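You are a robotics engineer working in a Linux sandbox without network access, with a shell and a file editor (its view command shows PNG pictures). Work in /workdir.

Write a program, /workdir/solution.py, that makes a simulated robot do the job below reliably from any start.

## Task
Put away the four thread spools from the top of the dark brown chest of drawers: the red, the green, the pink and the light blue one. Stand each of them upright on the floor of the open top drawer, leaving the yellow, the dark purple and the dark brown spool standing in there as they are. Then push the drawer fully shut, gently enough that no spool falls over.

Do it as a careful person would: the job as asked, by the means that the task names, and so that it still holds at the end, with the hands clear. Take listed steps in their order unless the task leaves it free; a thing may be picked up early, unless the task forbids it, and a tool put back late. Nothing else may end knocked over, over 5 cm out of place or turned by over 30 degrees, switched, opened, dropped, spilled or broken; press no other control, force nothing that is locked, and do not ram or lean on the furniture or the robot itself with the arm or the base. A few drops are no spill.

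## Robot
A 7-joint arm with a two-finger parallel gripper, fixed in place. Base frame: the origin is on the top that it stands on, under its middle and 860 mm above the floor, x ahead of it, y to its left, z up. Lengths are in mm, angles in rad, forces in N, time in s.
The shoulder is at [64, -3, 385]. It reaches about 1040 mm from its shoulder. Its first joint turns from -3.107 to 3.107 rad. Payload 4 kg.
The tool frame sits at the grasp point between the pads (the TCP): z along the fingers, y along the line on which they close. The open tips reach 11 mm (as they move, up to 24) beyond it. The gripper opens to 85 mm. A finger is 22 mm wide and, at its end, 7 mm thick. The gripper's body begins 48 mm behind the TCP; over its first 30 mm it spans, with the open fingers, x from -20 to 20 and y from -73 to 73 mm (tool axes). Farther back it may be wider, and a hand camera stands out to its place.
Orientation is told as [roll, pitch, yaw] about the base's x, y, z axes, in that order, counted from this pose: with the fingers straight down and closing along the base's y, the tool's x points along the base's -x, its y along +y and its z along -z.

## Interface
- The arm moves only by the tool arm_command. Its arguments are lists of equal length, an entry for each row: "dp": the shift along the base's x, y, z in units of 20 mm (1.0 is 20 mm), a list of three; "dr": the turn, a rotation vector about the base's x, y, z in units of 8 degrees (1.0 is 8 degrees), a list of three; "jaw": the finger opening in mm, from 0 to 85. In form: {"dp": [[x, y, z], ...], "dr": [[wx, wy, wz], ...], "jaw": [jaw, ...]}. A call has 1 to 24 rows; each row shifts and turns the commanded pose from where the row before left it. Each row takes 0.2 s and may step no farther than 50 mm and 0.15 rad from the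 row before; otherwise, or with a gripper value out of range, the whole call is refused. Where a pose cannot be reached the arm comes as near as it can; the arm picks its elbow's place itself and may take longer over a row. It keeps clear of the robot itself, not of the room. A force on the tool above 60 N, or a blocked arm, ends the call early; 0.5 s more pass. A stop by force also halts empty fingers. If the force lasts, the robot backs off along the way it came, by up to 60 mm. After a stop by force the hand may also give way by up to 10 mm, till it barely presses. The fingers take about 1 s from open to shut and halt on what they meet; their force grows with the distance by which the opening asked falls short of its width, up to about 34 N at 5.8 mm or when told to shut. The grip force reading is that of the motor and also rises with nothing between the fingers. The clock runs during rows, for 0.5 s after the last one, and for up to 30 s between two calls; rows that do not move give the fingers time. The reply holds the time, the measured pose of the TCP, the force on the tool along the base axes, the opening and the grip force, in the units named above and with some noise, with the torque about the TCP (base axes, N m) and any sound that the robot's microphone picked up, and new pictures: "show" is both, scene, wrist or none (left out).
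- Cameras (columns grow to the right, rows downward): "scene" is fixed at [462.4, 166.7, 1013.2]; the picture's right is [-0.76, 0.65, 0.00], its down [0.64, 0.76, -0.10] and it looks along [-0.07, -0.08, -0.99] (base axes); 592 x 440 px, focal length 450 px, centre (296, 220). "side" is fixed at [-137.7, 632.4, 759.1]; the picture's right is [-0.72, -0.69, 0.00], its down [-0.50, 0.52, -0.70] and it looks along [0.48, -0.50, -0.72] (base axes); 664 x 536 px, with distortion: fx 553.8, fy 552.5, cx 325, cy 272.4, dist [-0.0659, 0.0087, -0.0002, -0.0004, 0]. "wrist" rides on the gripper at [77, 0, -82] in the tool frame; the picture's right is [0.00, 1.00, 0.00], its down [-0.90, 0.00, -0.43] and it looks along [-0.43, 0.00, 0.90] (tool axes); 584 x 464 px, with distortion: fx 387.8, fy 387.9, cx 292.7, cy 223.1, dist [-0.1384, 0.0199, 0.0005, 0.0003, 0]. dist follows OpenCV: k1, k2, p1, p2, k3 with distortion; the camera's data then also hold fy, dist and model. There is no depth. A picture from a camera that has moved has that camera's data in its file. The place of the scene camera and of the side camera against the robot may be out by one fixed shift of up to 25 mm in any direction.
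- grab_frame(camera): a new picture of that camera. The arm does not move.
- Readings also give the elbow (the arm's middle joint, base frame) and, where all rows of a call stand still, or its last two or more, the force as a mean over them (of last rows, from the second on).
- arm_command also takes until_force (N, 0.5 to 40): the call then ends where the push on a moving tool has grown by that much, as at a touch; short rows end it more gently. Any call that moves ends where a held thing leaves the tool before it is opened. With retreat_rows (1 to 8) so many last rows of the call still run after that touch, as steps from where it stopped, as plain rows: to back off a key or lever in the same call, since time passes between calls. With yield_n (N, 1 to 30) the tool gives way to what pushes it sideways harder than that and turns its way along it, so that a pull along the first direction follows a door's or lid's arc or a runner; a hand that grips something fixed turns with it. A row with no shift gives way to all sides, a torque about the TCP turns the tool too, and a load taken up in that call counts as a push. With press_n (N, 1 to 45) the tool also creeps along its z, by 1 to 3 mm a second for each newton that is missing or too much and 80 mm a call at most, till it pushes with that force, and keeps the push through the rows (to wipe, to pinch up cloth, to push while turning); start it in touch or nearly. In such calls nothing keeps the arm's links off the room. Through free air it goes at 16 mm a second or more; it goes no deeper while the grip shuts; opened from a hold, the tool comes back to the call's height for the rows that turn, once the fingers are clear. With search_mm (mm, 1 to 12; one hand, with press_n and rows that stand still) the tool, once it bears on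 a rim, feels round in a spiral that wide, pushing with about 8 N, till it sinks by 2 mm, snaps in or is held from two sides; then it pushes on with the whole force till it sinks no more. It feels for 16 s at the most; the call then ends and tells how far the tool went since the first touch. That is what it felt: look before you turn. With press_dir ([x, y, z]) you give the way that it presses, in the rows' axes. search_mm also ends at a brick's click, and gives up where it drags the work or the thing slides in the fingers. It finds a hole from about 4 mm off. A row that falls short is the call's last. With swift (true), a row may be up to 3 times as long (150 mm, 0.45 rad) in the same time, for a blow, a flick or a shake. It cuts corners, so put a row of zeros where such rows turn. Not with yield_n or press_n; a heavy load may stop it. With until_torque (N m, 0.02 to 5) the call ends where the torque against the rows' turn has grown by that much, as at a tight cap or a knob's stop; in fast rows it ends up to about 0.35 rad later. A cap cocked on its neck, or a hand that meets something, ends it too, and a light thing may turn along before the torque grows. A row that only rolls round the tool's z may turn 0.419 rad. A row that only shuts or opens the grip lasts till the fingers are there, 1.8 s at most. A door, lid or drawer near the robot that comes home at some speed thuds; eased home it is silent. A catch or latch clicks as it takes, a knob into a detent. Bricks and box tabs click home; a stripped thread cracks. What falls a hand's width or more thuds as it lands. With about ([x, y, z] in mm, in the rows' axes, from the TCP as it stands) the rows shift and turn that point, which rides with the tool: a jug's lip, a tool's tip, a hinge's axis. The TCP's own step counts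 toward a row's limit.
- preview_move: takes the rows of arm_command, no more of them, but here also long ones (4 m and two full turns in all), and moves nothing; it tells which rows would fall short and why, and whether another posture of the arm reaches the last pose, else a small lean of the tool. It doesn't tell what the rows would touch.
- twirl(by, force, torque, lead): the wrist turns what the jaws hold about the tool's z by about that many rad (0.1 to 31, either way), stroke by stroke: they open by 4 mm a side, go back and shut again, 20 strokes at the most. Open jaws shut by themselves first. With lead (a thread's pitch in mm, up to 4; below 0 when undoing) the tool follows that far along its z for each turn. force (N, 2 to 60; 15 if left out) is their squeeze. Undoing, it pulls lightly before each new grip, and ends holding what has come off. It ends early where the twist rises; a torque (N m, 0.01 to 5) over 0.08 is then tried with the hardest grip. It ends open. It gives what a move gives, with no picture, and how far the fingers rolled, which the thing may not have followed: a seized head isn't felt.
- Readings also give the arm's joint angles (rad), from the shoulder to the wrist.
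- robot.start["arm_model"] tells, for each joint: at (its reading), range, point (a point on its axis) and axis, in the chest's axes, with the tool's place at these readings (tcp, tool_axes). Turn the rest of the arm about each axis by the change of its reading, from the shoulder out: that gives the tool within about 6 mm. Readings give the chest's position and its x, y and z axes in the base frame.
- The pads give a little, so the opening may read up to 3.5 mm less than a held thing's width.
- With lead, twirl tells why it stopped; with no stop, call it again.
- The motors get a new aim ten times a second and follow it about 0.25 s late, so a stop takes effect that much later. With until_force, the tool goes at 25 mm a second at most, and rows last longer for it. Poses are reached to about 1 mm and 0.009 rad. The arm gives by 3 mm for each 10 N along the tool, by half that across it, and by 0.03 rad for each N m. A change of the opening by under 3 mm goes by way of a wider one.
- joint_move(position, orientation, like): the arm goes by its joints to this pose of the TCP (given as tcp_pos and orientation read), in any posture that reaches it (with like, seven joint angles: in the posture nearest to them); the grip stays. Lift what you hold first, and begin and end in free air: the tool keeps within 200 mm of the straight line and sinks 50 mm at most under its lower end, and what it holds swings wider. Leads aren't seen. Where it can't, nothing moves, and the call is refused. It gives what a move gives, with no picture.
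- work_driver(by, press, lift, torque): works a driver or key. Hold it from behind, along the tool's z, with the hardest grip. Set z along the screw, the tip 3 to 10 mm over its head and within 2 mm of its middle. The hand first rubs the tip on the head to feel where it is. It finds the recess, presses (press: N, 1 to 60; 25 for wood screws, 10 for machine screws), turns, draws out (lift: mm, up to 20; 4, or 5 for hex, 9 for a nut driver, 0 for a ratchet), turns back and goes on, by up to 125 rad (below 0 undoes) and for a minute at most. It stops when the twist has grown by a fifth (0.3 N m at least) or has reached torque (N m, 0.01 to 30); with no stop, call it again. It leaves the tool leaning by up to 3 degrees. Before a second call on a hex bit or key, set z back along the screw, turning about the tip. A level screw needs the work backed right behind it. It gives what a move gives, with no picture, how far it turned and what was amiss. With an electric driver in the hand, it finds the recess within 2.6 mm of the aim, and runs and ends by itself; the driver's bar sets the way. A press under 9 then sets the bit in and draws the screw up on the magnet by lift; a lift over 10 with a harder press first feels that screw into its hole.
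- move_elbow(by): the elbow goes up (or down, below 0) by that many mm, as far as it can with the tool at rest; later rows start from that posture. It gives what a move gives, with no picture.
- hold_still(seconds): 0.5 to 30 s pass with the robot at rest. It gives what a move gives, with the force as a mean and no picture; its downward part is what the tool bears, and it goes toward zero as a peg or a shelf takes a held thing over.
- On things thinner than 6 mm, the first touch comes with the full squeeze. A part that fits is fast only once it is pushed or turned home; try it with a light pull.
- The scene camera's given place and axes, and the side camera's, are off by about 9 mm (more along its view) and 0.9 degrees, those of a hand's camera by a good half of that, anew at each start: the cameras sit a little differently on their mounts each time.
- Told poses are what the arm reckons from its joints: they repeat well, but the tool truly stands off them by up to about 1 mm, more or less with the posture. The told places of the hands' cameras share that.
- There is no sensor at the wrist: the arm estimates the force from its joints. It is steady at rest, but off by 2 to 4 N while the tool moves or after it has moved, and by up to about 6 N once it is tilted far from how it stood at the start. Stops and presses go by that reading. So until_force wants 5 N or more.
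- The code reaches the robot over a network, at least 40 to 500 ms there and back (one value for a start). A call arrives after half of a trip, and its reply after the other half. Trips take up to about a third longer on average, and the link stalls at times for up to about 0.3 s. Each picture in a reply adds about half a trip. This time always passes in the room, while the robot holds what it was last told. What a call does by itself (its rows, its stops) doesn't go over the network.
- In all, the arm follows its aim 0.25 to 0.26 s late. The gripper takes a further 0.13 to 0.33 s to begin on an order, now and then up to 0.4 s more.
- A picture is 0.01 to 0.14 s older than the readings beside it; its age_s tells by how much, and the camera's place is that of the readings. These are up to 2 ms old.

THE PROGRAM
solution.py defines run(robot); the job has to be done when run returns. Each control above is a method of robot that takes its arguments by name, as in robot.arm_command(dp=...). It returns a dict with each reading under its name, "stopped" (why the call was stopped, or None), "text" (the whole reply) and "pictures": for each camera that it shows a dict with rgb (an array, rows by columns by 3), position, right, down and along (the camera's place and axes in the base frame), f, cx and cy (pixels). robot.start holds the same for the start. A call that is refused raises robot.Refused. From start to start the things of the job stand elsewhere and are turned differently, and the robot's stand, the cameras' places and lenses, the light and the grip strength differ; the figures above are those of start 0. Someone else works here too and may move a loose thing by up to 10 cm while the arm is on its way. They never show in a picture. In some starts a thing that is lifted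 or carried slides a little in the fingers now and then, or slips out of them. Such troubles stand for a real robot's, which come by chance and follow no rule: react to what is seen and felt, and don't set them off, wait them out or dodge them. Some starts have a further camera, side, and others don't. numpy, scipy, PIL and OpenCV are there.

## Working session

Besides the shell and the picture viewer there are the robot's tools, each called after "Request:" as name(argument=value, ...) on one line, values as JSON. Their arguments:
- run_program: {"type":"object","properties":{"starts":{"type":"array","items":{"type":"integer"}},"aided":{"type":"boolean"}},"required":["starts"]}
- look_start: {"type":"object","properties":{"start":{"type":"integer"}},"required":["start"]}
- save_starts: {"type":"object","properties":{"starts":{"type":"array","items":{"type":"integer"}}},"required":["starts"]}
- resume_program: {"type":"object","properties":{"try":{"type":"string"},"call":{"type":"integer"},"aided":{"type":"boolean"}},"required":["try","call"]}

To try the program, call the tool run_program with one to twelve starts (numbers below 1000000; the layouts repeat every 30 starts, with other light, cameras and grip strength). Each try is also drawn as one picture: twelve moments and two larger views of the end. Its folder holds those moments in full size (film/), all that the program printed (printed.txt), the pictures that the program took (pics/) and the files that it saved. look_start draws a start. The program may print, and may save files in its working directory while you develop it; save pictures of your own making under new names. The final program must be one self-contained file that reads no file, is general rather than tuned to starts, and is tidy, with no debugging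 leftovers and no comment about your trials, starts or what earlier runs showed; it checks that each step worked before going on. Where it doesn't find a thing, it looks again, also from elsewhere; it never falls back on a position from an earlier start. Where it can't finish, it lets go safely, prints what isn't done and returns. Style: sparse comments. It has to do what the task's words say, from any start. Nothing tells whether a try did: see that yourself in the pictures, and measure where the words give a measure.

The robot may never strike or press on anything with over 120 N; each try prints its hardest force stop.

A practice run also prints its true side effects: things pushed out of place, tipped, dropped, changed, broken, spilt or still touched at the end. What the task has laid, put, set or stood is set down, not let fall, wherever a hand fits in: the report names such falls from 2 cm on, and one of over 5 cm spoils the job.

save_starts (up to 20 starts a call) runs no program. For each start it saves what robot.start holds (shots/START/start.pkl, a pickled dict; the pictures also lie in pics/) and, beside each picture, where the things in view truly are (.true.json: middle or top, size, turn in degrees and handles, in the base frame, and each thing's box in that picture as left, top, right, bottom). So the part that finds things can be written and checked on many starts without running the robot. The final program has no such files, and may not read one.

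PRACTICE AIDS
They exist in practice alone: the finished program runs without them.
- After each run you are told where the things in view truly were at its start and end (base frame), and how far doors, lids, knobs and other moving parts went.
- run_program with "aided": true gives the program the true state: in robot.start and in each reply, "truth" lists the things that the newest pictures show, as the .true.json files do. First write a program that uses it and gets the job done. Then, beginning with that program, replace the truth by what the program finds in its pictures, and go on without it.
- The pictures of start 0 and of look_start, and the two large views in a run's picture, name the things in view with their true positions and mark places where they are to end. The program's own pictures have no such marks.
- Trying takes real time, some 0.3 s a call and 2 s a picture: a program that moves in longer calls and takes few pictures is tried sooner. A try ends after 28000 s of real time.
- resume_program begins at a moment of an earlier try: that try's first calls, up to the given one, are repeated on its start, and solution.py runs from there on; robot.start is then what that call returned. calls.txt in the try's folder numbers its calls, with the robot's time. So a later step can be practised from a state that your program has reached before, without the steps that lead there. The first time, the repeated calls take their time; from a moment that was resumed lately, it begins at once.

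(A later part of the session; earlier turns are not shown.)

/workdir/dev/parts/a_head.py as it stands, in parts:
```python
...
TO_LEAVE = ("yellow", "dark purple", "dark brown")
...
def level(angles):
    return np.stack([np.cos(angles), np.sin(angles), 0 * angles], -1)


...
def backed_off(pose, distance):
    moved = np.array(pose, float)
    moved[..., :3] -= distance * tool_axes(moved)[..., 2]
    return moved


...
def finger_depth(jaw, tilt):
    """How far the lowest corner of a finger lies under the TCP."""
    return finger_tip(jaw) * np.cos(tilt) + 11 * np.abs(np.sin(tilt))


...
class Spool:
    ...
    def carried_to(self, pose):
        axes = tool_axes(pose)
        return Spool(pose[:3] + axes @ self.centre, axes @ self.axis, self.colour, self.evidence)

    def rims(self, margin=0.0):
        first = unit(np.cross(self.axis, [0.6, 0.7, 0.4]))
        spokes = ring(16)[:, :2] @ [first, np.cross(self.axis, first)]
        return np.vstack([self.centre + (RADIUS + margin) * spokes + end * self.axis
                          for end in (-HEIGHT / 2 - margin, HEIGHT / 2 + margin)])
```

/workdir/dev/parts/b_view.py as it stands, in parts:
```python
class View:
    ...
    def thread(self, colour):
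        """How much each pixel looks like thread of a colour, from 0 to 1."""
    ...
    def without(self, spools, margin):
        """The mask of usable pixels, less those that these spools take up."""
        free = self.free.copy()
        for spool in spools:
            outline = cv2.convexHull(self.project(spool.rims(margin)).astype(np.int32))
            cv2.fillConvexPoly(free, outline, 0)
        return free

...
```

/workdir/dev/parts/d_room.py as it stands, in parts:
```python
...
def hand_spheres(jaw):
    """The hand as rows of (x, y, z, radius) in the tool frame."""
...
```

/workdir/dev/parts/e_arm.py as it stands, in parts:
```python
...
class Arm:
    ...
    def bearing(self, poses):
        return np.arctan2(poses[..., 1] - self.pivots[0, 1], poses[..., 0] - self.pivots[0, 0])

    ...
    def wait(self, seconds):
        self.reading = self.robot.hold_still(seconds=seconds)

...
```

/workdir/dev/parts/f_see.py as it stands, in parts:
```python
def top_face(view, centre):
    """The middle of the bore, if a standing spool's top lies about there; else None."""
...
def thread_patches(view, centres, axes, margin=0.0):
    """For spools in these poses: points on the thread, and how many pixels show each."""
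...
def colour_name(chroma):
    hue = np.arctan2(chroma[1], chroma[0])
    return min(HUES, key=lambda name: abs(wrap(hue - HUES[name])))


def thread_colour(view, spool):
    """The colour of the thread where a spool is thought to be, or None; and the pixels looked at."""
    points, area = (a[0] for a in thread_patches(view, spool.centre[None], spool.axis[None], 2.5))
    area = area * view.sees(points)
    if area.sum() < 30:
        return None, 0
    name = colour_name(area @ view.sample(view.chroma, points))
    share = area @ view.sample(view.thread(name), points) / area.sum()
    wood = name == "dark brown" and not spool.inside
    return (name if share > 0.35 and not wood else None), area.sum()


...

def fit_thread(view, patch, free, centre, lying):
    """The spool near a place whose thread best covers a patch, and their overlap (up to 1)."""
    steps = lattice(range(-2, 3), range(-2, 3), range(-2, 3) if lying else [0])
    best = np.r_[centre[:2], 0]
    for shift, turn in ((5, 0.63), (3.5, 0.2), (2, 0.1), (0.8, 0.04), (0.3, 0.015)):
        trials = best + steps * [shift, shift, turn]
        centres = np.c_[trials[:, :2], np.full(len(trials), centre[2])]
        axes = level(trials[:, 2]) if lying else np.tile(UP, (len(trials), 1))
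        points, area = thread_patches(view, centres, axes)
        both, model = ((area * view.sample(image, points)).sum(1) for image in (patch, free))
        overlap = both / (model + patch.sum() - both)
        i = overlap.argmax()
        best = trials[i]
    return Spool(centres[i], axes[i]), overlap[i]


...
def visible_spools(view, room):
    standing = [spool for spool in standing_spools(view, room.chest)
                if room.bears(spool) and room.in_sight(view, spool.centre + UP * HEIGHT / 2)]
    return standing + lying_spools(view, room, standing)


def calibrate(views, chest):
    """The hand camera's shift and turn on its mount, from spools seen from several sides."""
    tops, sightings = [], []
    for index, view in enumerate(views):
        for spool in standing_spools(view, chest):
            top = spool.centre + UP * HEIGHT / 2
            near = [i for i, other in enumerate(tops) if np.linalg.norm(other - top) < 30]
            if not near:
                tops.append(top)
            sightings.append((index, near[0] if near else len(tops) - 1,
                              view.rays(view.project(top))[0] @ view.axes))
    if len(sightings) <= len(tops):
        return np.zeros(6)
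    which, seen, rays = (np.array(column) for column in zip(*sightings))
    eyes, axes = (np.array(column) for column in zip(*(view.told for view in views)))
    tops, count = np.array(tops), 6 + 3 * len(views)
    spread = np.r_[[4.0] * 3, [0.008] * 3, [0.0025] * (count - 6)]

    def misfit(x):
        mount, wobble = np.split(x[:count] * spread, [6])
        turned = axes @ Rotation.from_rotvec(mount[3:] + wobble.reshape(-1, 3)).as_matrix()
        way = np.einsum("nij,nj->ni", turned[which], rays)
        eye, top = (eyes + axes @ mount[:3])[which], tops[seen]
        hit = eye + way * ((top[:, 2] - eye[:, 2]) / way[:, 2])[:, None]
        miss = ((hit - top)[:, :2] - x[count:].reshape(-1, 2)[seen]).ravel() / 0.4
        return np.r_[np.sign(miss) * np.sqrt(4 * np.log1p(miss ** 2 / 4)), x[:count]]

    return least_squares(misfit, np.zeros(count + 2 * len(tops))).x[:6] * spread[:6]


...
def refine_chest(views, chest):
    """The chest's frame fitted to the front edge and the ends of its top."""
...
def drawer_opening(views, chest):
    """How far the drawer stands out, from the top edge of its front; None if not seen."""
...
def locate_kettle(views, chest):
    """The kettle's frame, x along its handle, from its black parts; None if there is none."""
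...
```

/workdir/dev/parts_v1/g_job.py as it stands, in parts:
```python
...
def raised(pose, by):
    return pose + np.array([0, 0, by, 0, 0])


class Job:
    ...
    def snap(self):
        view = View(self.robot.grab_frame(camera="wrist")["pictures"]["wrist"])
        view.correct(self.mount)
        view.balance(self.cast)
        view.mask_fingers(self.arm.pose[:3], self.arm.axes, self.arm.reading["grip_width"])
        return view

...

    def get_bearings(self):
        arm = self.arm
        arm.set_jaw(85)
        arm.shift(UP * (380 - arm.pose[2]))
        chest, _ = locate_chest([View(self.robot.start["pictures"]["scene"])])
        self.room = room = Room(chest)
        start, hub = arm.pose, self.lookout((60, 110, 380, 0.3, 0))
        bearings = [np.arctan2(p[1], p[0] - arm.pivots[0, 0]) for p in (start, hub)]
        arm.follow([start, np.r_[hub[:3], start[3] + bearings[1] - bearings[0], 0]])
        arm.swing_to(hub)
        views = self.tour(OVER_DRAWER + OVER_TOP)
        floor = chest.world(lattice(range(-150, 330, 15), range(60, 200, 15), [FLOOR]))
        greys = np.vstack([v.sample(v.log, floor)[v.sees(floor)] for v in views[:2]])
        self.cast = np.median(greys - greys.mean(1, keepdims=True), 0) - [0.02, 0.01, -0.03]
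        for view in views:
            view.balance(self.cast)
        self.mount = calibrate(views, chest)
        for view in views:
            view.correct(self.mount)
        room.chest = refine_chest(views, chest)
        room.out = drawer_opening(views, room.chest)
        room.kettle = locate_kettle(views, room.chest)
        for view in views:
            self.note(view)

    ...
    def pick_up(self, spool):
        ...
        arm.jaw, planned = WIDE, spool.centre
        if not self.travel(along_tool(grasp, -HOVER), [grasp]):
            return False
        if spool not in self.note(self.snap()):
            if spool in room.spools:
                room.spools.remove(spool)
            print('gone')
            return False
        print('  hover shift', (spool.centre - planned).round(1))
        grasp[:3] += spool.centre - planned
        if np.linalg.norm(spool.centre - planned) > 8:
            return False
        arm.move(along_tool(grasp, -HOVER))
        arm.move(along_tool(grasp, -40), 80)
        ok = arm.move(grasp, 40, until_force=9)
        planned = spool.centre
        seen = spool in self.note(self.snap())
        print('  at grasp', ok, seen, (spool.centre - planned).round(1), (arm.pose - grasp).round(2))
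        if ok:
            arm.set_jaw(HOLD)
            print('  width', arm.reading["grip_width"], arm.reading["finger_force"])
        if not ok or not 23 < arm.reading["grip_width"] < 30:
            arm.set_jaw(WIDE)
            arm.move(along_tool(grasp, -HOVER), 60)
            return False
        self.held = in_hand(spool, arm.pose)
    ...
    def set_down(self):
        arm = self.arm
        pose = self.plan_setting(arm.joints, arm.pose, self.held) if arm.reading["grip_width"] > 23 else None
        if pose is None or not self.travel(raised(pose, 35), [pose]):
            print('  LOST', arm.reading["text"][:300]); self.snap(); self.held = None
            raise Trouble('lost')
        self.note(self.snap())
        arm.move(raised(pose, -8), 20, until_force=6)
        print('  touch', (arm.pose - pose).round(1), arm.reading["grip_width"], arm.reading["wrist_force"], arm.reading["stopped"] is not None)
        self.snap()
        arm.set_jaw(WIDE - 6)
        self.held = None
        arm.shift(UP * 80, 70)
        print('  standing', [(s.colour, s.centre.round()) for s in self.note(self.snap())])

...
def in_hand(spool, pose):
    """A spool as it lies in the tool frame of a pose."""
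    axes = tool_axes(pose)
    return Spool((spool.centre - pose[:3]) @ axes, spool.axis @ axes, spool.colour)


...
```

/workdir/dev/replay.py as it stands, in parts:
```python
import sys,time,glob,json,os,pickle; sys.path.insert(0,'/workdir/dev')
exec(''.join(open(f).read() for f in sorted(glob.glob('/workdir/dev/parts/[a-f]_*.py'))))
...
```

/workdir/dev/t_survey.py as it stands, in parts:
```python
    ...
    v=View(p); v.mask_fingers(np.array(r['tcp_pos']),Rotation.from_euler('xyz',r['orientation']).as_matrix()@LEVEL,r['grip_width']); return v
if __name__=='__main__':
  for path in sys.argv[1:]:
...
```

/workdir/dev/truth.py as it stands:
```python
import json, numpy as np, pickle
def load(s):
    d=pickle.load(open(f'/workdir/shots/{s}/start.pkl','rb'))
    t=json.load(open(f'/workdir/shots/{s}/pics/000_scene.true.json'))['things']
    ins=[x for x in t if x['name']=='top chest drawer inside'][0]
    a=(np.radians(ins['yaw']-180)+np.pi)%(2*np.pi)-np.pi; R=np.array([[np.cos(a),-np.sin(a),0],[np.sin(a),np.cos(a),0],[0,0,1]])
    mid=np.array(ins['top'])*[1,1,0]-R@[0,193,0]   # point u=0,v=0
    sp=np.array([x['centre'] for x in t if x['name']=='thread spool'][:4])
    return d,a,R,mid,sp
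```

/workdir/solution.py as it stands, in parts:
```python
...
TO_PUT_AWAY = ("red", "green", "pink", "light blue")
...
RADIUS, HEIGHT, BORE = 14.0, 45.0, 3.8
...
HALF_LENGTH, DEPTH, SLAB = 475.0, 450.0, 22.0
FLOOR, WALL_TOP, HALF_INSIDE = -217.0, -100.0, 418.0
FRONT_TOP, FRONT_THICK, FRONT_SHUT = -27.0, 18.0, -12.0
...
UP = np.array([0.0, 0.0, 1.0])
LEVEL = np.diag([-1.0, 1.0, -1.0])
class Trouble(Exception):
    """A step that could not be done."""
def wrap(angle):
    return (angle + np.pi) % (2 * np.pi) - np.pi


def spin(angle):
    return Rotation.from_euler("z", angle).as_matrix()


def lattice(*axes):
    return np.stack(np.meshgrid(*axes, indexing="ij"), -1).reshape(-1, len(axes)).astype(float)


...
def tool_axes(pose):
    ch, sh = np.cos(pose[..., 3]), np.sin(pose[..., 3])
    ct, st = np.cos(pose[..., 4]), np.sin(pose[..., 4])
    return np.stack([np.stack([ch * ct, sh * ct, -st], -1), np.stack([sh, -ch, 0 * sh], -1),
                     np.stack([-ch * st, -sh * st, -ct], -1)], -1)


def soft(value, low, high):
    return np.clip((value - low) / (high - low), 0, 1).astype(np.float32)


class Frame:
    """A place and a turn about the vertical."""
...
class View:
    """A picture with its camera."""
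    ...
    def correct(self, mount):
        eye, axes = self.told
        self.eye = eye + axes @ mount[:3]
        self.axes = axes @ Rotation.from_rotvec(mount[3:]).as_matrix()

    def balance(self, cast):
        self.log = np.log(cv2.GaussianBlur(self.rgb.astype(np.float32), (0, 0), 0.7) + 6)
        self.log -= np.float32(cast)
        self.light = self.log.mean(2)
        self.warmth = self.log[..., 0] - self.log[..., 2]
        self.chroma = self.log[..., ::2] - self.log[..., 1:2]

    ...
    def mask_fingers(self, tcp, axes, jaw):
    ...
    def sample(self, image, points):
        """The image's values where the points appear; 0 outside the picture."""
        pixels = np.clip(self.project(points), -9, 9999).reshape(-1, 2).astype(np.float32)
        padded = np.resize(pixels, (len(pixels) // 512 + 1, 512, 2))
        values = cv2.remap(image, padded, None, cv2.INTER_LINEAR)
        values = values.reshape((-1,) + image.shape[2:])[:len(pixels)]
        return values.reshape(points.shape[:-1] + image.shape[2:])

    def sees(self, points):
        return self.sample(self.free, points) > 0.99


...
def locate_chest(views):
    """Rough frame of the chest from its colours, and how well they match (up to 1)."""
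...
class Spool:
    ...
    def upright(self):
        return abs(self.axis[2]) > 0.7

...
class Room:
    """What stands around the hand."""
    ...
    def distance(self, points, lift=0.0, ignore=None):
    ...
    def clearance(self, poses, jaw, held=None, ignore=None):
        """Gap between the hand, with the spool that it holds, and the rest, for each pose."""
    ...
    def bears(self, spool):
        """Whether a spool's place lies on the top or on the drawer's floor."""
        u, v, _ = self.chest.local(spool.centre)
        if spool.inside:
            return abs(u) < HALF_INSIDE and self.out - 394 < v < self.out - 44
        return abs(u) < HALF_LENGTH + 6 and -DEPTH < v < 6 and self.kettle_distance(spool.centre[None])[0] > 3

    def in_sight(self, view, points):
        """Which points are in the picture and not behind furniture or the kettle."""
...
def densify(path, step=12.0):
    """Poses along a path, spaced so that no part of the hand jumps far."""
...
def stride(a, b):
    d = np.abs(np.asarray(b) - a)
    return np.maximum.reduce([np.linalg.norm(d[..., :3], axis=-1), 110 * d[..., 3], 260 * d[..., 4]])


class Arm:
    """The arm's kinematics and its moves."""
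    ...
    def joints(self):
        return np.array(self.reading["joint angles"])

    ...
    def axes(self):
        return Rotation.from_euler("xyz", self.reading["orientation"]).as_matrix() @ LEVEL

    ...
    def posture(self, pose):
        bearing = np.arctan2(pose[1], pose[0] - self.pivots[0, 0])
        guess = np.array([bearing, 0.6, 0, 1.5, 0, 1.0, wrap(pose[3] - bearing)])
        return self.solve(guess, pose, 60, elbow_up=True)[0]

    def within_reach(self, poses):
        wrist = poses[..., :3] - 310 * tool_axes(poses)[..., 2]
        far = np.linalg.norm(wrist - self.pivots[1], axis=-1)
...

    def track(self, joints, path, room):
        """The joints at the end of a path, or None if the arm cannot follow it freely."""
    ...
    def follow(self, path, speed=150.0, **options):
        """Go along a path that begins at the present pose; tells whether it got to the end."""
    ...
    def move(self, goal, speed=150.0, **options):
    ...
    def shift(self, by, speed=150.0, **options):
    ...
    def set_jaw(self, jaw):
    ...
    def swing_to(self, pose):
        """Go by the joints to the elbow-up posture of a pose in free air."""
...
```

```bash
cd /workdir && python3 - <<'E'
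p='/workdir/dev/parts/f_see.py'; s=open(p).read()
a=s.index('def thread_colour'); b=s.index('def fit_thread')
s=s[:a]+'''def thread_colour(view, room, spool):
    """The colour of the thread where a spool is thought to be, or None; and the pixels looked at."""
    points, area = (a[0] for a in thread_patches(view, spool.centre[None], spool.axis[None], 2.5))
    area = area * room.in_sight(view, points)
    if area.sum() < 30:
        return None, 0
    name = colour_name(area @ view.sample(view.chroma, points))
    share = area @ view.sample(view.thread(name), points) / area.sum()
    wood = name == "dark brown" and not spool.inside
    return (name if share > 0.35 and not wood else None), area.sum()


def top_faces(view, chest):
    """The middles of the tops of upright spools in a picture, on the chest and in its drawer."""
    pattern = soft(np.hypot(*np.mgrid[-9:10, -9:10]), BORE - 1, BORE + 1)
    found = []
    for ground, span in ((0.0, (-DEPTH - 20, 70)), (FLOOR, (-130, 330))):
        us, vs = np.arange(-540, 540), np.arange(*span)
        plane = chest.world(lattice(us, vs, [ground + HEIGHT])).reshape(len(us), len(vs), 3)
        match = cv2.matchTemplate(view.sample(view.light, plane), pattern, cv2.TM_CCOEFF_NORMED)
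        peaks = plane[9:-9, 9:-9][(match > 0.62) & (match == cv2.dilate(match, np.ones((15, 15))))]
        found += [top_face(view, peak) for peak in peaks[view.sees(peaks)]]
    return [centre for centre in found if centre is not None]


def standing_spools(view, room):
    found = []
    for top in top_faces(view, room.chest):
        spool = Spool(top - UP * HEIGHT / 2)
        if room.bears(spool) and room.in_sight(view, top):
            spool.colour, pixels = thread_colour(view, room, spool)
            spool.evidence = pixels if spool.colour else 0
            if spool.colour or pixels < 200:
                found.append(spool)
    return found


'''+s[b:]
s=s.replace('''    standing = [spool for spool in standing_spools(view, room.chest)
                if room.bears(spool) and room.in_sight(view, spool.centre + UP * HEIGHT / 2)]
''','''    standing = standing_spools(view, room)
''')
s=s.replace('''        for spool in standing_spools(view, chest):
            top = spool.centre + UP * HEIGHT / 2
''','''        for top in top_faces(view, chest):
''')
open(p,'w').write(s)
E
rm dev/parts/g_job.py
cat > dev/parts/g_plan.py <<'E'
HOVER, OVERHEAD, GRIP_HEIGHT, ROOMY = 75.0, 105.0, 29.0, 20.0
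PUSH_HEIGHT, PUSH_JAW = -72.0, 30.0

# With stands false, the grasp only serves to lay a fallen spool where there is more room.
Grasp = namedtuple("Grasp", "pose jaw stands")


def grasp_families(spool):
    """Sets of candidate poses, each with its jaw opening, purpose and merit."""
    if spool.upright:
        turns = np.radians(lattice(range(0, 360, 15), range(-48, 41, 8)))
        poses = np.c_[np.tile(spool.centre + UP * (GRIP_HEIGHT - HEIGHT / 2), (len(turns), 1)), turns]
        return [(poses, jaw, True, merit - 14 * np.abs(turns[:, 1])) for jaw, merit in ((50, 0), (38, -9))]
    families, azimuth = [], np.arctan2(spool.axis[1], spool.axis[0])
    for sides, tilts, jaw, stands in (([0, 180], np.r_[-65:-44:5, 20:41:5], 42, True),
                                      ([0, 180], np.r_[-50:41:10], 40, False),
                                      ([90, 270], np.r_[-50:41:5], 58, False)):
        side, tilt, x = lattice(np.radians(sides), np.radians(tilts), [-7, -3, 3, 7]).T
        # The spool's middle in the tool frame when the fingers end just short of the ground.
        z = (finger_depth(26, tilt) + 2.5 - RADIUS - x * np.sin(tilt)) / np.cos(tilt)
        poses = np.c_[np.tile(spool.centre, (len(x), 1)), azimuth + side, tilt]
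        poses[:, :3] -= np.einsum("nij,nj->ni", tool_axes(poses), np.c_[x, 0 * x, z])
        merit = -0.8 * z - (10 * np.abs(tilt - 0.55) if stands else 40 + 6 * np.abs(tilt))
        families.append((poses[z < 19], jaw, stands, merit[z < 19]))
    return families


def standing_tilt(held):
    """The tilt of the hand at which the spool in it is upright."""
    return np.arctan(held.axis[0] / held.axis[2])


def can_stand(held):
    tilt = standing_tilt(held)
    foot = HEIGHT / 2 + held.centre @ [np.sin(tilt), 0, np.cos(tilt)]
    return foot > finger_depth(26, tilt) + 3


class Planner:
    """Finds grasps, free places and paths that the arm can follow."""

    def __init__(self, arm, room):
        self.arm, self.room = arm, room

    def ways_up(self, pose, height):
        """The pose at a height: straight above and, from deep in the drawer, back along the fingers."""
        rise = max(height - pose[2], 0)
        ways = [raised(pose, rise)]
        if pose[2] < WALL_TOP / 2 and rise > 0 and 0.2 < abs(pose[4]) < 1:
            ways.append(backed_off(pose, rise / np.cos(pose[4])))
        return ways

    def paths(self, start, goal):
        chest, turn = self.room.chest, wrap(goal[3] - start[3])
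        for end in (start[3] + turn, start[3] + turn - np.sign(turn) * 2 * np.pi):
            goal = np.r_[goal[:3], end, goal[4]]
            yield [start, goal]
            for height in sorted({max(h, start[2], goal[2]) for h in (-115, 0, 60, 100, 180, 290, 350)}):
                for a in self.ways_up(start, height):
                    for b in self.ways_up(goal, height):
                        yield [start, a, b, goal]
                        ua, ub = np.clip(chest.local([a[:3], b[:3]])[:, 0], -100, 400)
                        for u, v in ((ua, 110), (ub, 110), (100, 110), (ub, -10)):
                            first, second = (np.r_[chest.world([u, v, height]), p[3:]] for p in (a, b))
                            for between in ([first], [second], [first, second]):
                                yield [start, a, *between, b, goal]

    def cost(self, path, held, ignore):
        """A path's length, with a toll for carrying a spool over others."""
        cost = stride(path[:-1], path[1:]).sum() + 20 * len(path)
        others = [s.centre[:2] for s in self.room.spools if s is not ignore]
        if held is not None and others:
            gaps = np.linalg.norm(densify(path, 25.0)[:, None, :2] - others, axis=2)
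            cost += 5 * np.maximum(60 - gaps.min(0), 0).sum()
        return cost

    def route(self, joints, start, goal, jaw, held=None, ignore=None, onward=()):
        """A short path with room to spare, and the joints after it and after any onward poses."""
        room, arm, tracked = self.room, self.arm, 0
        wanted = min(ROOMY, room.clearance(np.array([start, goal]), jaw, held, ignore).min() - 1)
        paths = [np.array(path) for path in self.paths(start, goal)]
        for path in sorted(paths, key=lambda path: self.cost(path, held, ignore)):
            poses = densify(path)
            if joints is not None and not arm.within_reach(poses[len(poses) // 8:]).all():
                continue
            if any(room.clearance(poses[::step], jaw, held, ignore).min() < wanted for step in (5, 1)):
                continue
            if joints is None:
                return path, None
            end = arm.track(joints, np.vstack([path] + [path[-1] + pose - goal for pose in onward]), room)
            if end is not None:
                return path, end
            tracked += 1
            if tracked == 16:
                break
        return None, None

    def grasps(self, spool):
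        """Grasps of a spool with room for the hand, the best first."""
        arm, found = self.arm, []
        for poses, jaw, stands, merit in grasp_families(spool):
            way = np.stack([backed_off(poses, d) for d in np.linspace(0, HOVER, 6)], 1)
            gap = self.room.clearance(way, jaw, ignore=spool, landing=True).min(1)
            merit = merit + np.minimum(gap, 26) - 1.5 * np.abs(wrap(poses[:, 3] - arm.bearing(poses)))
            for i in np.flatnonzero((gap > 2.5) & arm.within_reach(way).all(1)):
                if not stands or can_stand(spool.in_hand(poses[i])):
                    found.append((merit[i], Grasp(poses[i], jaw, stands)))
        return [grasp for _, grasp in sorted(found, key=lambda entry: -entry[0])]

    def free_places(self, home, ignore):
        """Places on the drawer's floor, apart from each other, with their merits."""
        room, chest = self.room, self.room.chest
        if home is None:
            local = lattice(range(-200, 380, 15), np.arange(50, room.out - 90, 15), [FLOOR])
            merit = -0.15 * np.abs(local[:, 1] - (room.out - 40) / 2) - 0.02 * np.abs(local[:, 0] - 80)
        else:
            shifts = lattice(range(-30, 31, 10), range(-30, 31, 10), [0])
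            local = np.r_[chest.local(home)[:2], FLOOR] + shifts
            merit = -2 * np.linalg.norm(shifts, axis=1)
        places = chest.world(local)
        others = [s.centre[:2] for s in room.spools if s.inside and s is not ignore] + [(1e4, 0)]
        apart = np.linalg.norm(places[:, None, :2] - others, axis=2).min(1)
        merit, chosen = merit + np.minimum(apart, 90), []
        for i in np.argsort(-merit):
            if apart[i] > 42 and all(np.linalg.norm(places[i] - places[j]) > 28 for j in chosen):
                chosen.append(i)
        return places[chosen[:36]], merit[chosen[:36]]

    def settings(self, grasp, held, home, ignore):
        """Poses that set the held spool on the drawer's floor, the best first."""
        room, arm = self.room, self.arm
        places, worth = self.free_places(home if grasp.stands else None, ignore)
        index, turns = lattice(range(len(places)), room.chest.yaw + np.radians(np.arange(0, 360, 30))).T
        index = index.astype(int)
        tilt, height = (standing_tilt(held), HEIGHT / 2) if grasp.stands else (grasp.pose[4], RADIUS)
        poses = np.c_[places[index] + UP * height, turns, np.full(len(turns), tilt)]
        poses[:, :3] -= tool_axes(poses) @ held.centre
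        way = np.stack([raised(poses, z) for z in np.linspace(0, OVERHEAD, 5)]
                       + [backed_off(poses, d) for d in (HOVER / 2, HOVER)], 1)
        gap = room.clearance(way, grasp.jaw, held, ignore, landing=True).min(1)
        merit = np.minimum(gap, 28) + 0.5 * worth[index] - 2 * np.abs(wrap(turns - grasp.pose[3]))
        if not grasp.stands:
            merit += 20 * np.abs(tool_axes(poses) @ held.axis @ room.chest.turn[:, 0])
        order = np.argsort(-merit)
        return poses[order][((gap > 8) & arm.within_reach(way).all(1))[order]]

    def plan_setting(self, joints, start, grasp, held, home, ignore=None):
        for pose in self.settings(grasp, held, home, ignore)[:14]:
            onward = [pose, backed_off(pose, HOVER)]
            if self.route(joints, start, raised(pose, OVERHEAD), grasp.jaw, held, ignore, onward)[0] is not None:
                return pose
        return None

    def plan_grasp(self, spool, home):
        """A grasp that the arm can reach and from which it can go on to set the spool down."""
        arm, grasps = self.arm, self.grasps(spool)
        for stands in (True, False):
            for grasp in [g for g in grasps if g.stands == stands][:20]:
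                hover, held = backed_off(grasp.pose, HOVER), spool.in_hand(grasp.pose)
                path, joints = self.route(arm.joints, arm.pose, hover, grasp.jaw, onward=[grasp.pose, hover])
                if path is not None and self.plan_setting(joints, hover, grasp, held, home, spool) is not None:
                    return grasp
        return None

    def plan_push(self):
        """The poses before the drawer's front and at the front of the shut drawer."""
        arm, room = self.arm, self.room
        shut = Room(room.chest, 0.0, room.kettle)
        for lean, u in lattice([0.5, 0.65, -0.65], [0, 70, -70, 140, -140]):
            flush = FRONT_SHUT + finger_depth(PUSH_JAW, np.pi / 2 - abs(lean))
            start, end, near = (room.chest.pose(u, flush + v, PUSH_HEIGHT, np.sign(lean) * np.pi / 2, lean)
                                for v in (room.out + 35, 0, 20))
            if shut.clearance(near, PUSH_JAW) > 12 and \
                    self.route(arm.joints, arm.pose, start, PUSH_JAW, onward=[end])[0] is not None:
                return start, end
        return None


E
cat > dev/parts/h_job.py <<'E'
# Poses to look from, in the chest's frame.
HUB = (60, 110, 380, 0.3, 0.0)
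OVER_DRAWER = [(40, 150, 290, 0.3, -0.1), (270, 140, 290, -0.5, -0.2)]
OVER_TOP = [(370, -170, 310, 0.0, -0.3), (230, -190, 380, 0.1, -0.2), (120, -160, 330, 0.0, 0.0),
            (200, -40, 330, 1.2, -0.1)]
NEAR_DRAWER = [(0, 130, 90, 0.0, 0.0), (150, 130, 90, 0.0, -0.2), (320, 130, 90, 0.0, -0.35),
               (280, 170, 90, 1.57, 0.25), (20, 190, 90, 1.57, 0.25), (-190, 240, 130, 1.0, 0.2)]
NEAR_TOP = [(10, -130, 230, 0.0, 0.0), (130, -30, 250, 1.57, 0.2), (410, -20, 250, 0.8, 0.0),
            (370, -320, 320, -0.5, -0.3), (90, -290, 300, -0.3, 0.0)]
SPOOL_COUNT = len(TO_PUT_AWAY) + len(TO_LEAVE)
HOLD, EMPTY, ATTEMPTS = 18.0, 22.0, 8


class Job:
    def __init__(self, robot):
        self.robot, self.arm, self.room, self.planner = robot, Arm(robot), None, None
        self.mount, self.cast = np.zeros(6), np.zeros(3)
        self.held, self.homes, self.attempts = None, {}, Counter()

    # Moving

    def travel(self, goal, onward=()):
        arm = self.arm
        path, _ = self.planner.route(arm.joints, arm.pose, goal, arm.jaw, self.held, onward=onward)
        debug('travel', goal.round(2), None if path is None else len(path))
        return path is not None and arm.follow(path, 110 if self.held else 170)

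    def regroup(self):
        """Go to the free air over the drawer and take up an easy posture there."""
        arm, hub = self.arm, self.room.chest.pose(*HUB)
        debug('regroup')
        turned = np.r_[hub[:3], arm.pose[3] + wrap(arm.bearing(hub) - arm.bearing(arm.pose)), 0]
        for joints in (arm.joints, None):
            path, _ = self.planner.route(joints, arm.pose, turned, arm.jaw)
            if path is not None:
                arm.follow(path)
                break
        if arm.pose[2] < 300:
            raise Trouble("the hand found no way up")
        arm.swing_to(hub)

    def from_any_posture(self, step):
        """The outcome of a step, tried once more from the easy posture if it fails."""
        outcome = step()
        if not outcome:
            self.regroup()
            outcome = step()
        return outcome

    # Looking

    def snap(self):
        arm = self.arm
        view = View(self.robot.grab_frame(camera="wrist")["pictures"]["wrist"])
        view.correct(self.mount)
        view.balance(self.cast)
        view.mask_fingers(arm.pose[:3], arm.axes, arm.width)
        if self.held:
            view.free = view.without([self.held.carried_to(arm.pose)], 7)
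        return view

    def tour(self, lookouts):
        for lookout in lookouts:
            if self.from_any_posture(lambda: self.travel(self.room.chest.pose(*lookout))):
                yield self.snap()

    def note(self, view):
        """Bring the room's spools up to date with a picture, and return those that it shows."""
        room, seen = self.room, []
        for new in visible_spools(view, room):
            spool = next((s for s in room.spools if np.linalg.norm(s.centre - new.centre) < 22), new)
            if spool is new:
                room.spools.append(new)
            if new.evidence > min(spool.evidence, 600) or new.upright != spool.upright:
                spool.colour, spool.evidence = new.colour, new.evidence
            spool.centre, spool.axis = new.centre, new.axis
            seen.append(spool)
        for spool in [s for s in room.spools if s not in seen]:
            colour, pixels = thread_colour(view, room, spool)
            if colour is None and pixels > 400:
                debug('vacated', spool)
                room.spools.remove(spool)
        debug('note', seen)
        return seen

    def search(self, lookouts):
        """Look from one place after another until all the spools have been seen."""
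        room, seen = self.room, set()
        self.arm.jaw = 85.0
        for view in self.tour(lookouts):
            seen = (seen | set(self.note(view))) & set(room.spools)
            if sum(spool.colour is not None for spool in seen) >= SPOOL_COUNT:
                break
        room.spools = [spool for spool in room.spools if spool in seen]
        debug('search', room.spools)

    def measure_room(self, views, chest):
        floor = chest.world(lattice(range(-150, 330, 15), range(60, 200, 15), [FLOOR]))
        greys = np.vstack([view.sample(view.log, floor)[view.sees(floor)] for view in views[:2]])
        self.cast = np.median(greys - greys.mean(1, keepdims=True), 0) - [0.02, 0.01, -0.03]
        for view in views:
            view.balance(self.cast)
        self.mount = calibrate(views, chest)
        for view in views:
            view.correct(self.mount)
        chest = refine_chest(views, chest)
        out = chest and drawer_opening(views, chest)
        return out and Room(chest, out, locate_kettle(views, chest))

    def enter(self, room):
        self.room, self.planner = room, Planner(self.arm, room)

    def get_bearings(self):
        """Find the chest, its drawer and the kettle, then the spools."""
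        arm, room, views = self.arm, None, []
        arm.set_jaw(85)
        arm.shift(UP * (HUB[2] - arm.pose[2]))
        overviews = [View(self.robot.start["pictures"]["scene"])]
        for aside in (0, 40, -40):
            chest, match = locate_chest(overviews)
            if match > 0.2:
                self.enter(Room(chest, 300.0))
                self.regroup()
                self.mount, self.cast = np.zeros(6), np.zeros(3)
                views = list(self.tour(np.add(OVER_DRAWER + OVER_TOP, [aside, aside, 0, 0, 0])))
                room = views and self.measure_room(views, chest)
                if room and room.kettle:
                    break
            overviews = views + [View(self.robot.grab_frame(camera=name)["pictures"][name])
                                 for name in self.robot.start["pictures"] if name != "wrist"]
        if not room:
            raise Trouble("the chest and its open drawer were not found")
        self.enter(room)
        for view in views:
            self.note(view)
        if len(room.spools) != SPOOL_COUNT or not all(spool.colour for spool in room.spools):
            self.search(NEAR_TOP + OVER_TOP + OVER_DRAWER + NEAR_DRAWER)
        self.homes = {s.colour: s.centre for s in room.spools if s.inside and s.colour in TO_LEAVE}
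        debug('bearings', room.out, room.spools)

    def look_again(self, inside):
        drawer, top = OVER_DRAWER + NEAR_DRAWER, OVER_TOP + NEAR_TOP
        self.search(OVER_DRAWER + OVER_TOP + (NEAR_DRAWER + NEAR_TOP if inside else NEAR_TOP + NEAR_DRAWER))

    # Handling

    def pick_up(self, spool, grasp):
        """Whether the spool is in the hand; it is measured anew from close by."""
        arm, room, planned = self.arm, self.room, Spool(spool.centre, spool.axis)
        arm.jaw = float(grasp.jaw)
        if not self.travel(backed_off(grasp.pose, HOVER), [grasp.pose]):
            return False
        if spool not in self.note(self.snap()):
            self.look_again(spool.inside)
            return False
        turn = np.cross(planned.axis, spool.axis)[2] * np.sign(planned.axis @ spool.axis)
        debug('  hover shift', (spool.centre - planned.centre).round(1), round(turn, 2))
        if np.linalg.norm(spool.centre - planned.centre) > 8 or abs(planned.axis @ spool.axis) < 0.97:
            return False
        pose = np.r_[spool.centre + spin(turn) @ (grasp.pose[:3] - planned.centre), grasp.pose[3:] + [turn, 0]]
        way = np.array([backed_off(pose, d) for d in np.linspace(0, HOVER, 6)])
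        if room.clearance(way, grasp.jaw, ignore=spool, landing=True).min() < 1:
            return False
        between = (arm.move(way[-1]) and arm.move(backed_off(pose, 45), 80)
                   and arm.move(pose, 40, until_force=9))
        colour = between and thread_colour(self.snap(), room, spool)[0]
        debug('  at grasp', between, colour, (arm.pose - pose).round(2))
        if colour:
            spool.colour = colour
            arm.set_jaw(HOLD)
            debug('  width', arm.width)
            if EMPTY < arm.width < grasp.jaw - 5:
                self.held = spool.in_hand(arm.pose)
                room.spools.remove(spool)
            else:
                arm.set_jaw(grasp.jaw)
        arm.move(way[-1], 60)
        return self.held is not None

    def carry(self, grasp):
        """Bring the held spool over a place that is seen to be free; the pose to land in, or None."""
        arm, room = self.arm, self.room
        for _ in range(3):
            if arm.width < EMPTY:
                break
            pose = self.planner.plan_setting(arm.joints, arm.pose, grasp, self.held,
                                             self.homes.get(self.held.colour))
            debug('  setting', None if pose is None else pose.round(2))
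            if pose is None:
                break
            if self.travel(raised(pose, OVERHEAD), [pose, backed_off(pose, HOVER)]):
                self.note(self.snap())
                way = np.array([raised(pose, z) for z in np.linspace(0, OVERHEAD, 5)])
                if room.clearance(way, grasp.jaw, self.held, landing=True).min() > 4:
                    return pose
        return None

    def set_down(self, pose, jaw):
        """Lower the spool until it bears on the ground, and let go; whether it was seen there then."""
        arm = self.arm
        if arm.move(raised(pose, 25), 80) and arm.width > EMPTY:
            arm.move(raised(pose, -9), 20, until_force=6)
        if arm.pose[2] > pose[2] + 12 and arm.width > EMPTY:
            arm.move(raised(pose, -9), 20, until_force=10)
        debug('  touch', (arm.pose - pose).round(1), arm.width)
        if arm.width < EMPTY:
            return False
        spool, self.held = self.held.carried_to(arm.pose), None
        self.room.spools.append(spool)
        arm.set_jaw(jaw)
        arm.move(backed_off(arm.pose, HOVER), 70)
        return spool in self.note(self.snap())

    def recover(self):
        """Let a lost spool come to rest, draw back, and look where everything is."""
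        arm = self.arm
        debug('recover')
        if self.held and arm.width < EMPTY:
            print("The %s spool slipped out of the fingers." % self.held.colour)
            self.held = None
            arm.set_jaw(50)
            arm.wait(3)
            self.note(self.snap())
            clear = backed_off(arm.pose, HOVER)
            if self.room.clearance(clear, arm.jaw) > 5:
                arm.move(clear, 80)
        self.look_again(arm.pose[2] < 0)

    def put_away(self, spool):
        self.attempts[spool.colour] += 1
        home = self.homes.get(spool.colour)
        grasp = self.from_any_posture(lambda: self.planner.plan_grasp(spool, home))
        debug('put_away', spool, grasp)
        if grasp is None:
            self.attempts[spool.colour] += 2
            self.look_again(spool.inside)
        elif self.pick_up(spool, grasp):
            taken_from = self.arm.pose
            pose = self.carry(grasp)
            if pose is None and self.arm.width > EMPTY:
                pose = backed_off(taken_from, -HOVER)
                self.travel(raised(pose, HOVER))
            if self.arm.width < EMPTY or not self.set_down(pose, grasp.jaw):
                self.recover()

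    def chores(self):
        """The spools still to be handled: fallen ones first, then from the front of the top."""
        spools = [s for s in self.room.spools if not (s.upright and s.inside)]
        return sorted(spools, key=lambda s: (self.attempts[s.colour] // 3, s.upright,
                                             -self.room.chest.local(s.centre)[1]))

    def fill_drawer(self):
        checked = False
        while True:
            chores = [spool for spool in self.chores() if self.attempts[spool.colour] < ATTEMPTS]
            if chores:
                self.put_away(chores[0])
            elif not checked:
                self.search(OVER_DRAWER + NEAR_DRAWER + OVER_TOP + NEAR_TOP)
            else:
                break
            checked = not chores
        if self.chores():
            raise Trouble("not standing in the drawer: the %s spool"
                          % ", the ".join(spool.colour or "unidentified" for spool in self.chores()))
        if len(self.room.spools) < SPOOL_COUNT:
            print("Not done: only %d spools were found." % len(self.room.spools))

    def shut_drawer(self):
        arm, inward = self.arm, -self.room.chest.turn[:, 1]
        arm.jaw = PUSH_JAW
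        push = self.from_any_posture(self.planner.plan_push)
        if push is None or not self.travel(push[0], push[1:]):
            raise Trouble("the hand found no way to the drawer's front")
        end, clicked = push[1], False
        arm.move(end - np.r_[inward * 14, 0, 0], 100, until_force=30)
        for force in (10, 25, 35):
            arm.move(end + np.r_[inward * 14, 0, 0], 12, until_force=force)
            clicked |= "click" in arm.reading["text"]
            short = (end - arm.pose)[:3] @ inward
            debug('  push', round(short, 1), clicked, arm.reading["stopped"], arm.reading["wrist_force"])
            shut = short < (8 if clicked else 2)
            if shut:
                break
        arm.shift(-inward * 60, 50)
        arm.shift(UP * 150)
        if not shut:
            raise Trouble("the drawer stopped about %.0f mm short of shut" % short)

    def let_go(self):
        """Set down whatever is in the hand, and draw back."""
        arm = self.arm
        if self.held and arm.width > EMPTY:
            arm.shift(UP * (FLOOR - arm.pose[2]), 25, until_force=6)
            arm.set_jaw(60)
            arm.move(backed_off(arm.pose, HOVER), 60, until_force=15)


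def run(robot):
    job = Job(robot)
    try:
        job.get_bearings()
        job.fill_drawer()
        job.shut_drawer()
    except (Trouble, robot.Refused) as trouble:
        job.let_go()
        print("Not done: %s. The drawer is not shut." % trouble)
    else:
        print("The spools stand in the drawer, and it is shut.")
E
cat > dev/rec.py <<'E'


import pickle as _pickle, traceback as _tb
np.set_printoptions(suppress=True, linewidth=200)
_lines = []; _rec = None
def debug(*a):
    _lines.append('%d ' % (len(_rec.log) - 1 if _rec else 0) + ' '.join(str(x) for x in a))
Spool.__repr__ = lambda s: '%s%s%s' % (s.colour, s.centre.round().astype(int).tolist(), '' if s.upright else '@%.2f' % np.arctan2(s.axis[1], s.axis[0]))
_run = run
class _Rec:
    def __init__(s, robot):
        s.r = robot; s.start = robot.start; s.Refused = robot.Refused; s.log = [('start', {}, s.pack(robot.start))]
    def pack(s, r):
        r = dict(r)
        r['pictures'] = {k: dict(v, rgb=cv2.imencode('.png', v['rgb'])[1]) for k, v in (r.get('pictures') or {}).items()}
        return r
    def __getattr__(s, name):
        def call(**kw):
            r = getattr(s.r, name)(**kw); s.log.append((name, kw, s.pack(r)))
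            heard = [l for l in r['text'].split('\n') if l.startswith('heard')]
            if heard: debug(heard)
            if r.get('stopped') and 'changed by as much' not in r['stopped']: debug('STOP', name, r['stopped'][:90], r['tcp_pos'])
            return r
        return call
def run(robot):
    global _rec
    _rec = _Rec(robot)
    try: _run(_rec)
    except Exception: print(_tb.format_exc()[-700:]); debug(_tb.format_exc())
    _pickle.dump(_rec.log, open('log.pkl', 'wb'))
    open('debug.txt', 'w').write('\n'.join(_lines) + '\n')
E
cat > dev/build.sh <<'E'
cd /workdir
if [ -n "$1" ]; then cat dev/parts/*.py "$@" > solution.py; else cat dev/parts/*.py | grep -v '^ *debug(' > solution.py; fi
python3 -m py_compile solution.py
E
sh dev/build.sh dev/rec.py
cat > dev/t_plan.py <<'E'
import sys,time,glob; sys.path.insert(0,'/workdir/dev')
exec(''.join(open(f).read() for f in sorted(glob.glob('/workdir/dev/parts/[a-g]_*.py'))))
import truth
np.set_printoptions(suppress=True,linewidth=160)
class R: pass
def world(s):
    d,a,Rm,mid,sp=truth.load(s); T=Frame(*(mid+Rm@[0,110,0])[:2],a); r=R(); r.start=d
    arm=Arm(r); room=Room(T,300.,Frame(*T.world([268,-230,0])[:2],a+np.pi))
    room.spools=[Spool(c) for c in T.world([[210,123,-194.5],[-60,53,-194.5],[-170,143,-194.5]])]
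    put(arm,T.pose(60,110,380,0.3,0)); return arm,room,sp
def put(arm,pose,q=None):
    arm.reading={'joint angles':arm.posture(pose) if q is None else q,'tcp_pos':pose[:3],'orientation':Rotation.from_matrix(tool_axes(pose)@LEVEL).as_euler('xyz')}
if __name__=='__main__':
  mode=sys.argv[1]; n=int(sys.argv[2]); rng=np.random.default_rng(int(sys.argv[3]) if len(sys.argv)>3 else 0); cnt=Counter(); worst=0
  for k in range(n):
    s=k%30; arm,room,sp=world(s); P=Planner(arm,room); T=room.chest
    if mode=='push':
        r=P.plan_push(); print(s,round(T.yaw,2),None if r is None else (T.local(r[0][:3]).round(),r[0][4])); continue
    while True:
        if mode=='top': x=Spool(sp[rng.integers(4)]*[1,1,0]+UP*22.5+level(np.array(rng.uniform(0,7)))*rng.uniform(0,100))
        elif mode=='toplie': x=Spool(sp[rng.integers(4)]*[1,1,0]+UP*14+level(np.array(rng.uniform(0,7)))*rng.uniform(0,150),level(np.array(rng.uniform(0,7))))
        else: x=Spool(T.world([rng.uniform(-300,418),rng.uniform(-94,260),FLOOR+14]),level(np.array(rng.uniform(0,7))))
        if room.bears(x) and room.distance(x.rims()+UP*0.0,lift=20).min()>0: break
    room.spools.append(x); t=time.time(); g=P.plan_grasp(x,None); t=time.time()-t; worst=max(worst,t)
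    cnt[None if g is None else g.stands]+=1
    if g is None or t>8: print(s,round(T.yaw,2),T.local(x.centre).round(),round(np.degrees(np.arctan2(*(x.axis@T.turn)[1::-1])%np.pi)),len(P.grasps(x)),g is not None,round(t,1))
  print(cnt,worst)
E
(timeout 280 python3 dev/t_plan.py push 12; timeout 280 python3 dev/t_plan.py top 90) > /tmp/o1 2>&1 & OMP_NUM_THREADS=1 timeout 500 python3 dev/t_plan.py lie 60; wait; cat /tmp/o1
```

```text
1 0.0 [-288.  194. -203.] 6 0 False 0.0
3 0.0 [ 371.  195. -203.] 1 0 False 0.0
5 0.79 [-211.  143. -203.] 35 4 False 0.7
11 0.0 [ 339.  -14. -203.] 70 0 False 0.0
14 0.0 [ -59.  -41. -203.] 1 0 False 0.0
20 0.0 [ 381.   69. -203.] 124 0 False 0.0
23 0.0 [ 369.  -53. -203.] 112 2 False 0.1
27 0.0 [-271.  165. -203.] 66 32 False 1.7
0 0.0 [-253.  204. -203.] 27 0 False 0.0
2 0.79 [ 338.  -14. -203.] 5 0 False 0.0
6 0.0 [ 389.   37. -203.] 42 0 False 0.0
10 0.0 [-293.   35. -203.] 32 0 False 0.0
12 0.0 [ 378.  -49. -203.] 167 0 False 0.0
13 0.0 [-257.   41. -203.] 172 2 False 0.1
17 0.0 [ 318.   -7. -203.] 57 5 False 0.2
21 0.0 [  76.  -63. -203.] 34 0 False 0.0
22 0.79 [-165.  144. -203.] 33 39 False 3.1
24 0.0 [-248.   83. -203.] 118 2 False 0.2
26 0.79 [ 221.  -63. -203.] 113 0 False 0.0
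29 -0.79 [-247.  -69. -203.] 33 0 False 0.0
Counter({False: 21, None: 20, True: 19}) 3.1068739891052246
0 0.0 None
1 0.0 None
2 0.79 None
3 0.0 None
4 0.0 None
5 0.79 None
6 0.0 None
7 0.0 None
8 0.0 None
9 0.79 None
10 0.0 None
11 0.0 None
Counter() 0
```

```bash
cd /workdir && cat > /tmp/a.py <<'E'
exec(open('dev/t_plan.py').read().split("if __name__")[0])
arm,room,sp=world(3); T=room.chest; P=Planner(arm,room)
def worst(room,pose,jaw,landing=True):
    S=hand_spheres(jaw); pts=pose[:3]+S[:,:3]@tool_axes(pose).T; d=room.distance(pts,28.0*landing*(S[:,3]<18))-S[:,3]; i=d.argmin(); return round(float(d[i]),1),S[i].round(),T.local(pts[i]).round()
shut=Room(T,0.,room.kettle)
for lean in (0.5,0.65,-0.65):
    flush = FRONT_SHUT + finger_depth(PUSH_JAW, np.pi / 2 - abs(lean))
    print(lean,flush,worst(shut,T.pose(0,flush+20,-72,np.sign(lean)*np.pi/2,lean),30))
for u,v,a in ((371,195,0.02),(-288,194,0.1),(-59,-41,0.02),(339,-14,1.22),(381,69,2.16)):
    x=Spool(T.world([u,v,-203]),level(np.array(a)))
    print(u,v,a)
    for poses,jaw,stands,merit in grasp_families(x):
        way=np.stack([backed_off(poses,d) for d in np.linspace(0,HOVER,6)],1); gap=room.clearance(way,jaw,landing=True); ok=arm.within_reach(way).all(1)
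        if ok.any():
            i=np.where(ok,gap.min(1),-999).argmax(); print('  ',jaw,ok.sum(),len(ok),poses[i,3:].round(2),worst(room,way[i,gap[i].argmin()],jaw))
        else: print('  ',jaw,'no reach')
print(arm.pivots.round(),arm.limits)
E
python3 /tmp/a.py
```

```text
0.5 8.74400672051997 (20.6, array([ -5., -22.,  17.,   8.]), array([-22.,  16., -85.]))
0.65 10.756758937602605 (20.9, array([ -5., -22.,  17.,   8.]), array([-22.,  16., -83.]))
-0.65 10.756758937602605 (20.9, array([  5., -22.,  17.,   8.]), array([ 22.,  16., -83.]))
371 195 0.02
   42 24 48 [ 0.02 -1.13] (-2.0, array([  7., -55., -76.,  14.]), array([ 293.,  248., -156.]))
   40 20 64 [ 0.02 -0.87] (-2.2, array([  7., -55., -76.,  14.]), array([ 307.,  249., -137.]))
   58 no reach
-288 194 0.1
   42 48 48 [0.1  0.35] (-5.8, array([  7., -55., -76.,  14.]), array([-258.,  252., -106.]))
   40 64 64 [ 0.1  -0.52] (1.4, array([  7., -55., -76.,  14.]), array([-330.,  245., -119.]))
   58 86 120 [4.81 0.  ] (-2.9, array([ 85.,   0., -96.,  26.]), array([-280.,  116.,  -20.]))
-59 -41 0.02
   42 23 48 [ 3.16 -0.79] (-49.3, array([   0.,    0., -270.,   50.]), array([135., -37.,   1.]))
   40 36 64 [0.02 0.7 ] (-50.7, array([   0.,    0., -230.,   42.]), array([ 96., -38., -13.]))
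   58 120 120 [1.59 0.7 ] (0.3, array([ 85.,   0., -96.,  26.]), array([ -62.,   93., -171.]))
339 -14 1.22
   42 24 48 [4.36 0.35] (-69.0, array([ 85.,   0., -96.,  26.]), array([ 294., -137.,  -71.]))
   40 44 64 [1.22 0.17] (-27.2, array([ -42.,    0., -110.,   20.]), array([338., -16., -15.]))
   58 72 120 [2.79 0.7 ] (-6.6, array([   0.,    0., -145.,   42.]), array([208.,  34., -32.]))
381 69 2.16
   42 no reach
   40 no reach
   58 54 120 [ 6.87 -0.26] (-1.9, array([   0.,    0., -200.,   42.]), array([337.,  40.,   4.]))
[[ 60.  -0. 257.]
 [ 62.  -5. 385.]
 [189.  37. 547.]
 [316.  91. 707.]
 [465. -10. 602.]
 [539. -64. 550.]
 [540. -64. 382.]] [[-3.05433  3.05433]
 [-2.19911  2.19911]
 [-3.05433  3.05433]
 [ 0.03491  2.53073]
 [-3.05433  3.05433]
 [-2.04204  2.04204]
 [-3.05433  3.05433]]
```

```bash
cd /workdir && cat > /tmp/a.py <<'E'
exec(open('dev/t_plan.py').read().split("if __name__")[0])
arm,room,sp=world(3); T=room.chest; P=Planner(arm,room)
s=T.pose(0,344,-72,np.pi/2,0.5); e=T.pose(0,9,-72,np.pi/2,0.5)
print(P.route(arm.joints,arm.pose,s,30.)); print(P.route(arm.joints,arm.pose,s,30.,onward=[e]))
print(arm.within_reach(s),arm.posture(s),arm.posture(e), room.clearance(s,30.))
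print(P.plan_push())
shut=Room(T,0.,room.kettle); print(shut.clearance(T.pose(0,29,-72,np.pi/2,0.5),30.))
E
python3 /tmp/a.py
```

```text
(None, None)
(None, None)
True [1.12049166 1.55035271 0.         0.68409655 0.2147906  1.36872026 0.35771494] [ 0.74201722  1.2584521   0.          1.90143326  0.8510809   0.4854384  -0.0251786 ] 35.898040771484375
None
20.898042678833008
```

```bash
cd /workdir && python3 - <<'E'
p='/workdir/dev/parts/g_plan.py'; s=open(p).read()
s=s.replace("for height in sorted({max(h, start[2], goal[2]) for h in (-115, 0, 60, 100, 180, 290, 350)}):","for height in {max(h, min(start[2], goal[2])) for h in (-115, 0, 60, 100, 180, 290, 350)}:")
s=s.replace("first, second = (np.r_[chest.world([u, v, height]), p[3:]] for p in (a, b))","via = chest.world([u, v, max(a[2], b[2])])\n                            first, second = np.r_[via, a[3:]], np.r_[via, b[3:]]")
open(p,'w').write(s)
E
cat > dev/drop.py <<'E'


_rng = np.random.default_rng()
_plain = _Rec.__getattr__
_drops = [0]
def _with_drops(s, name):
    call = _plain(s, name)
    def wrapped(**kw):
        if name == 'arm_command' and kw['jaw'][0] == HOLD and len(kw['jaw']) > 6 and 'until_force' not in kw and _drops[0] < DROPS and _rng.random() < DROP_RATE:
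            k = _rng.integers(1, len(kw['jaw']) - 3); _drops[0] += 1
            kw = dict(kw, dp=kw['dp'][:k + 4], dr=kw['dr'][:k + 4], jaw=[HOLD] * k + [45.0] * 4)
            call(**kw); r = call(dp=[[0, 0, 0]], dr=[[0, 0, 0]], jaw=[HOLD]); debug('INJECTED DROP', r['tcp_pos'])
            return dict(r, stopped='dropped')
        return call(**kw)
    return wrapped
_Rec.__getattr__ = _with_drops
DROPS, DROP_RATE = 3, 0.35
E
sh dev/build.sh dev/rec.py dev/drop.py; (timeout 280 python3 dev/t_plan.py push 12) > /tmp/o1 2>&1 & OMP_NUM_THREADS=1 timeout 500 python3 dev/t_plan.py top 120; wait; cat /tmp/o1
```

```text
0 0.0 (array([  0., 344., -72.]), np.float64(0.5))
1 0.0 (array([  0., 344., -72.]), np.float64(0.5))
2 0.79 None
3 0.0 (array([  0., 344., -72.]), np.float64(0.5))
4 0.0 (array([  0., 344., -72.]), np.float64(0.5))
5 0.79 None
6 0.0 (array([  0., 344., -72.]), np.float64(0.5))
7 0.0 (array([  0., 344., -72.]), np.float64(0.5))
8 0.0 (array([  0., 344., -72.]), np.float64(0.5))
9 0.79 None
10 0.0 (array([  0., 344., -72.]), np.float64(0.5))
11 0.0 (array([  0., 344., -72.]), np.float64(0.5))
Counter() 0
```

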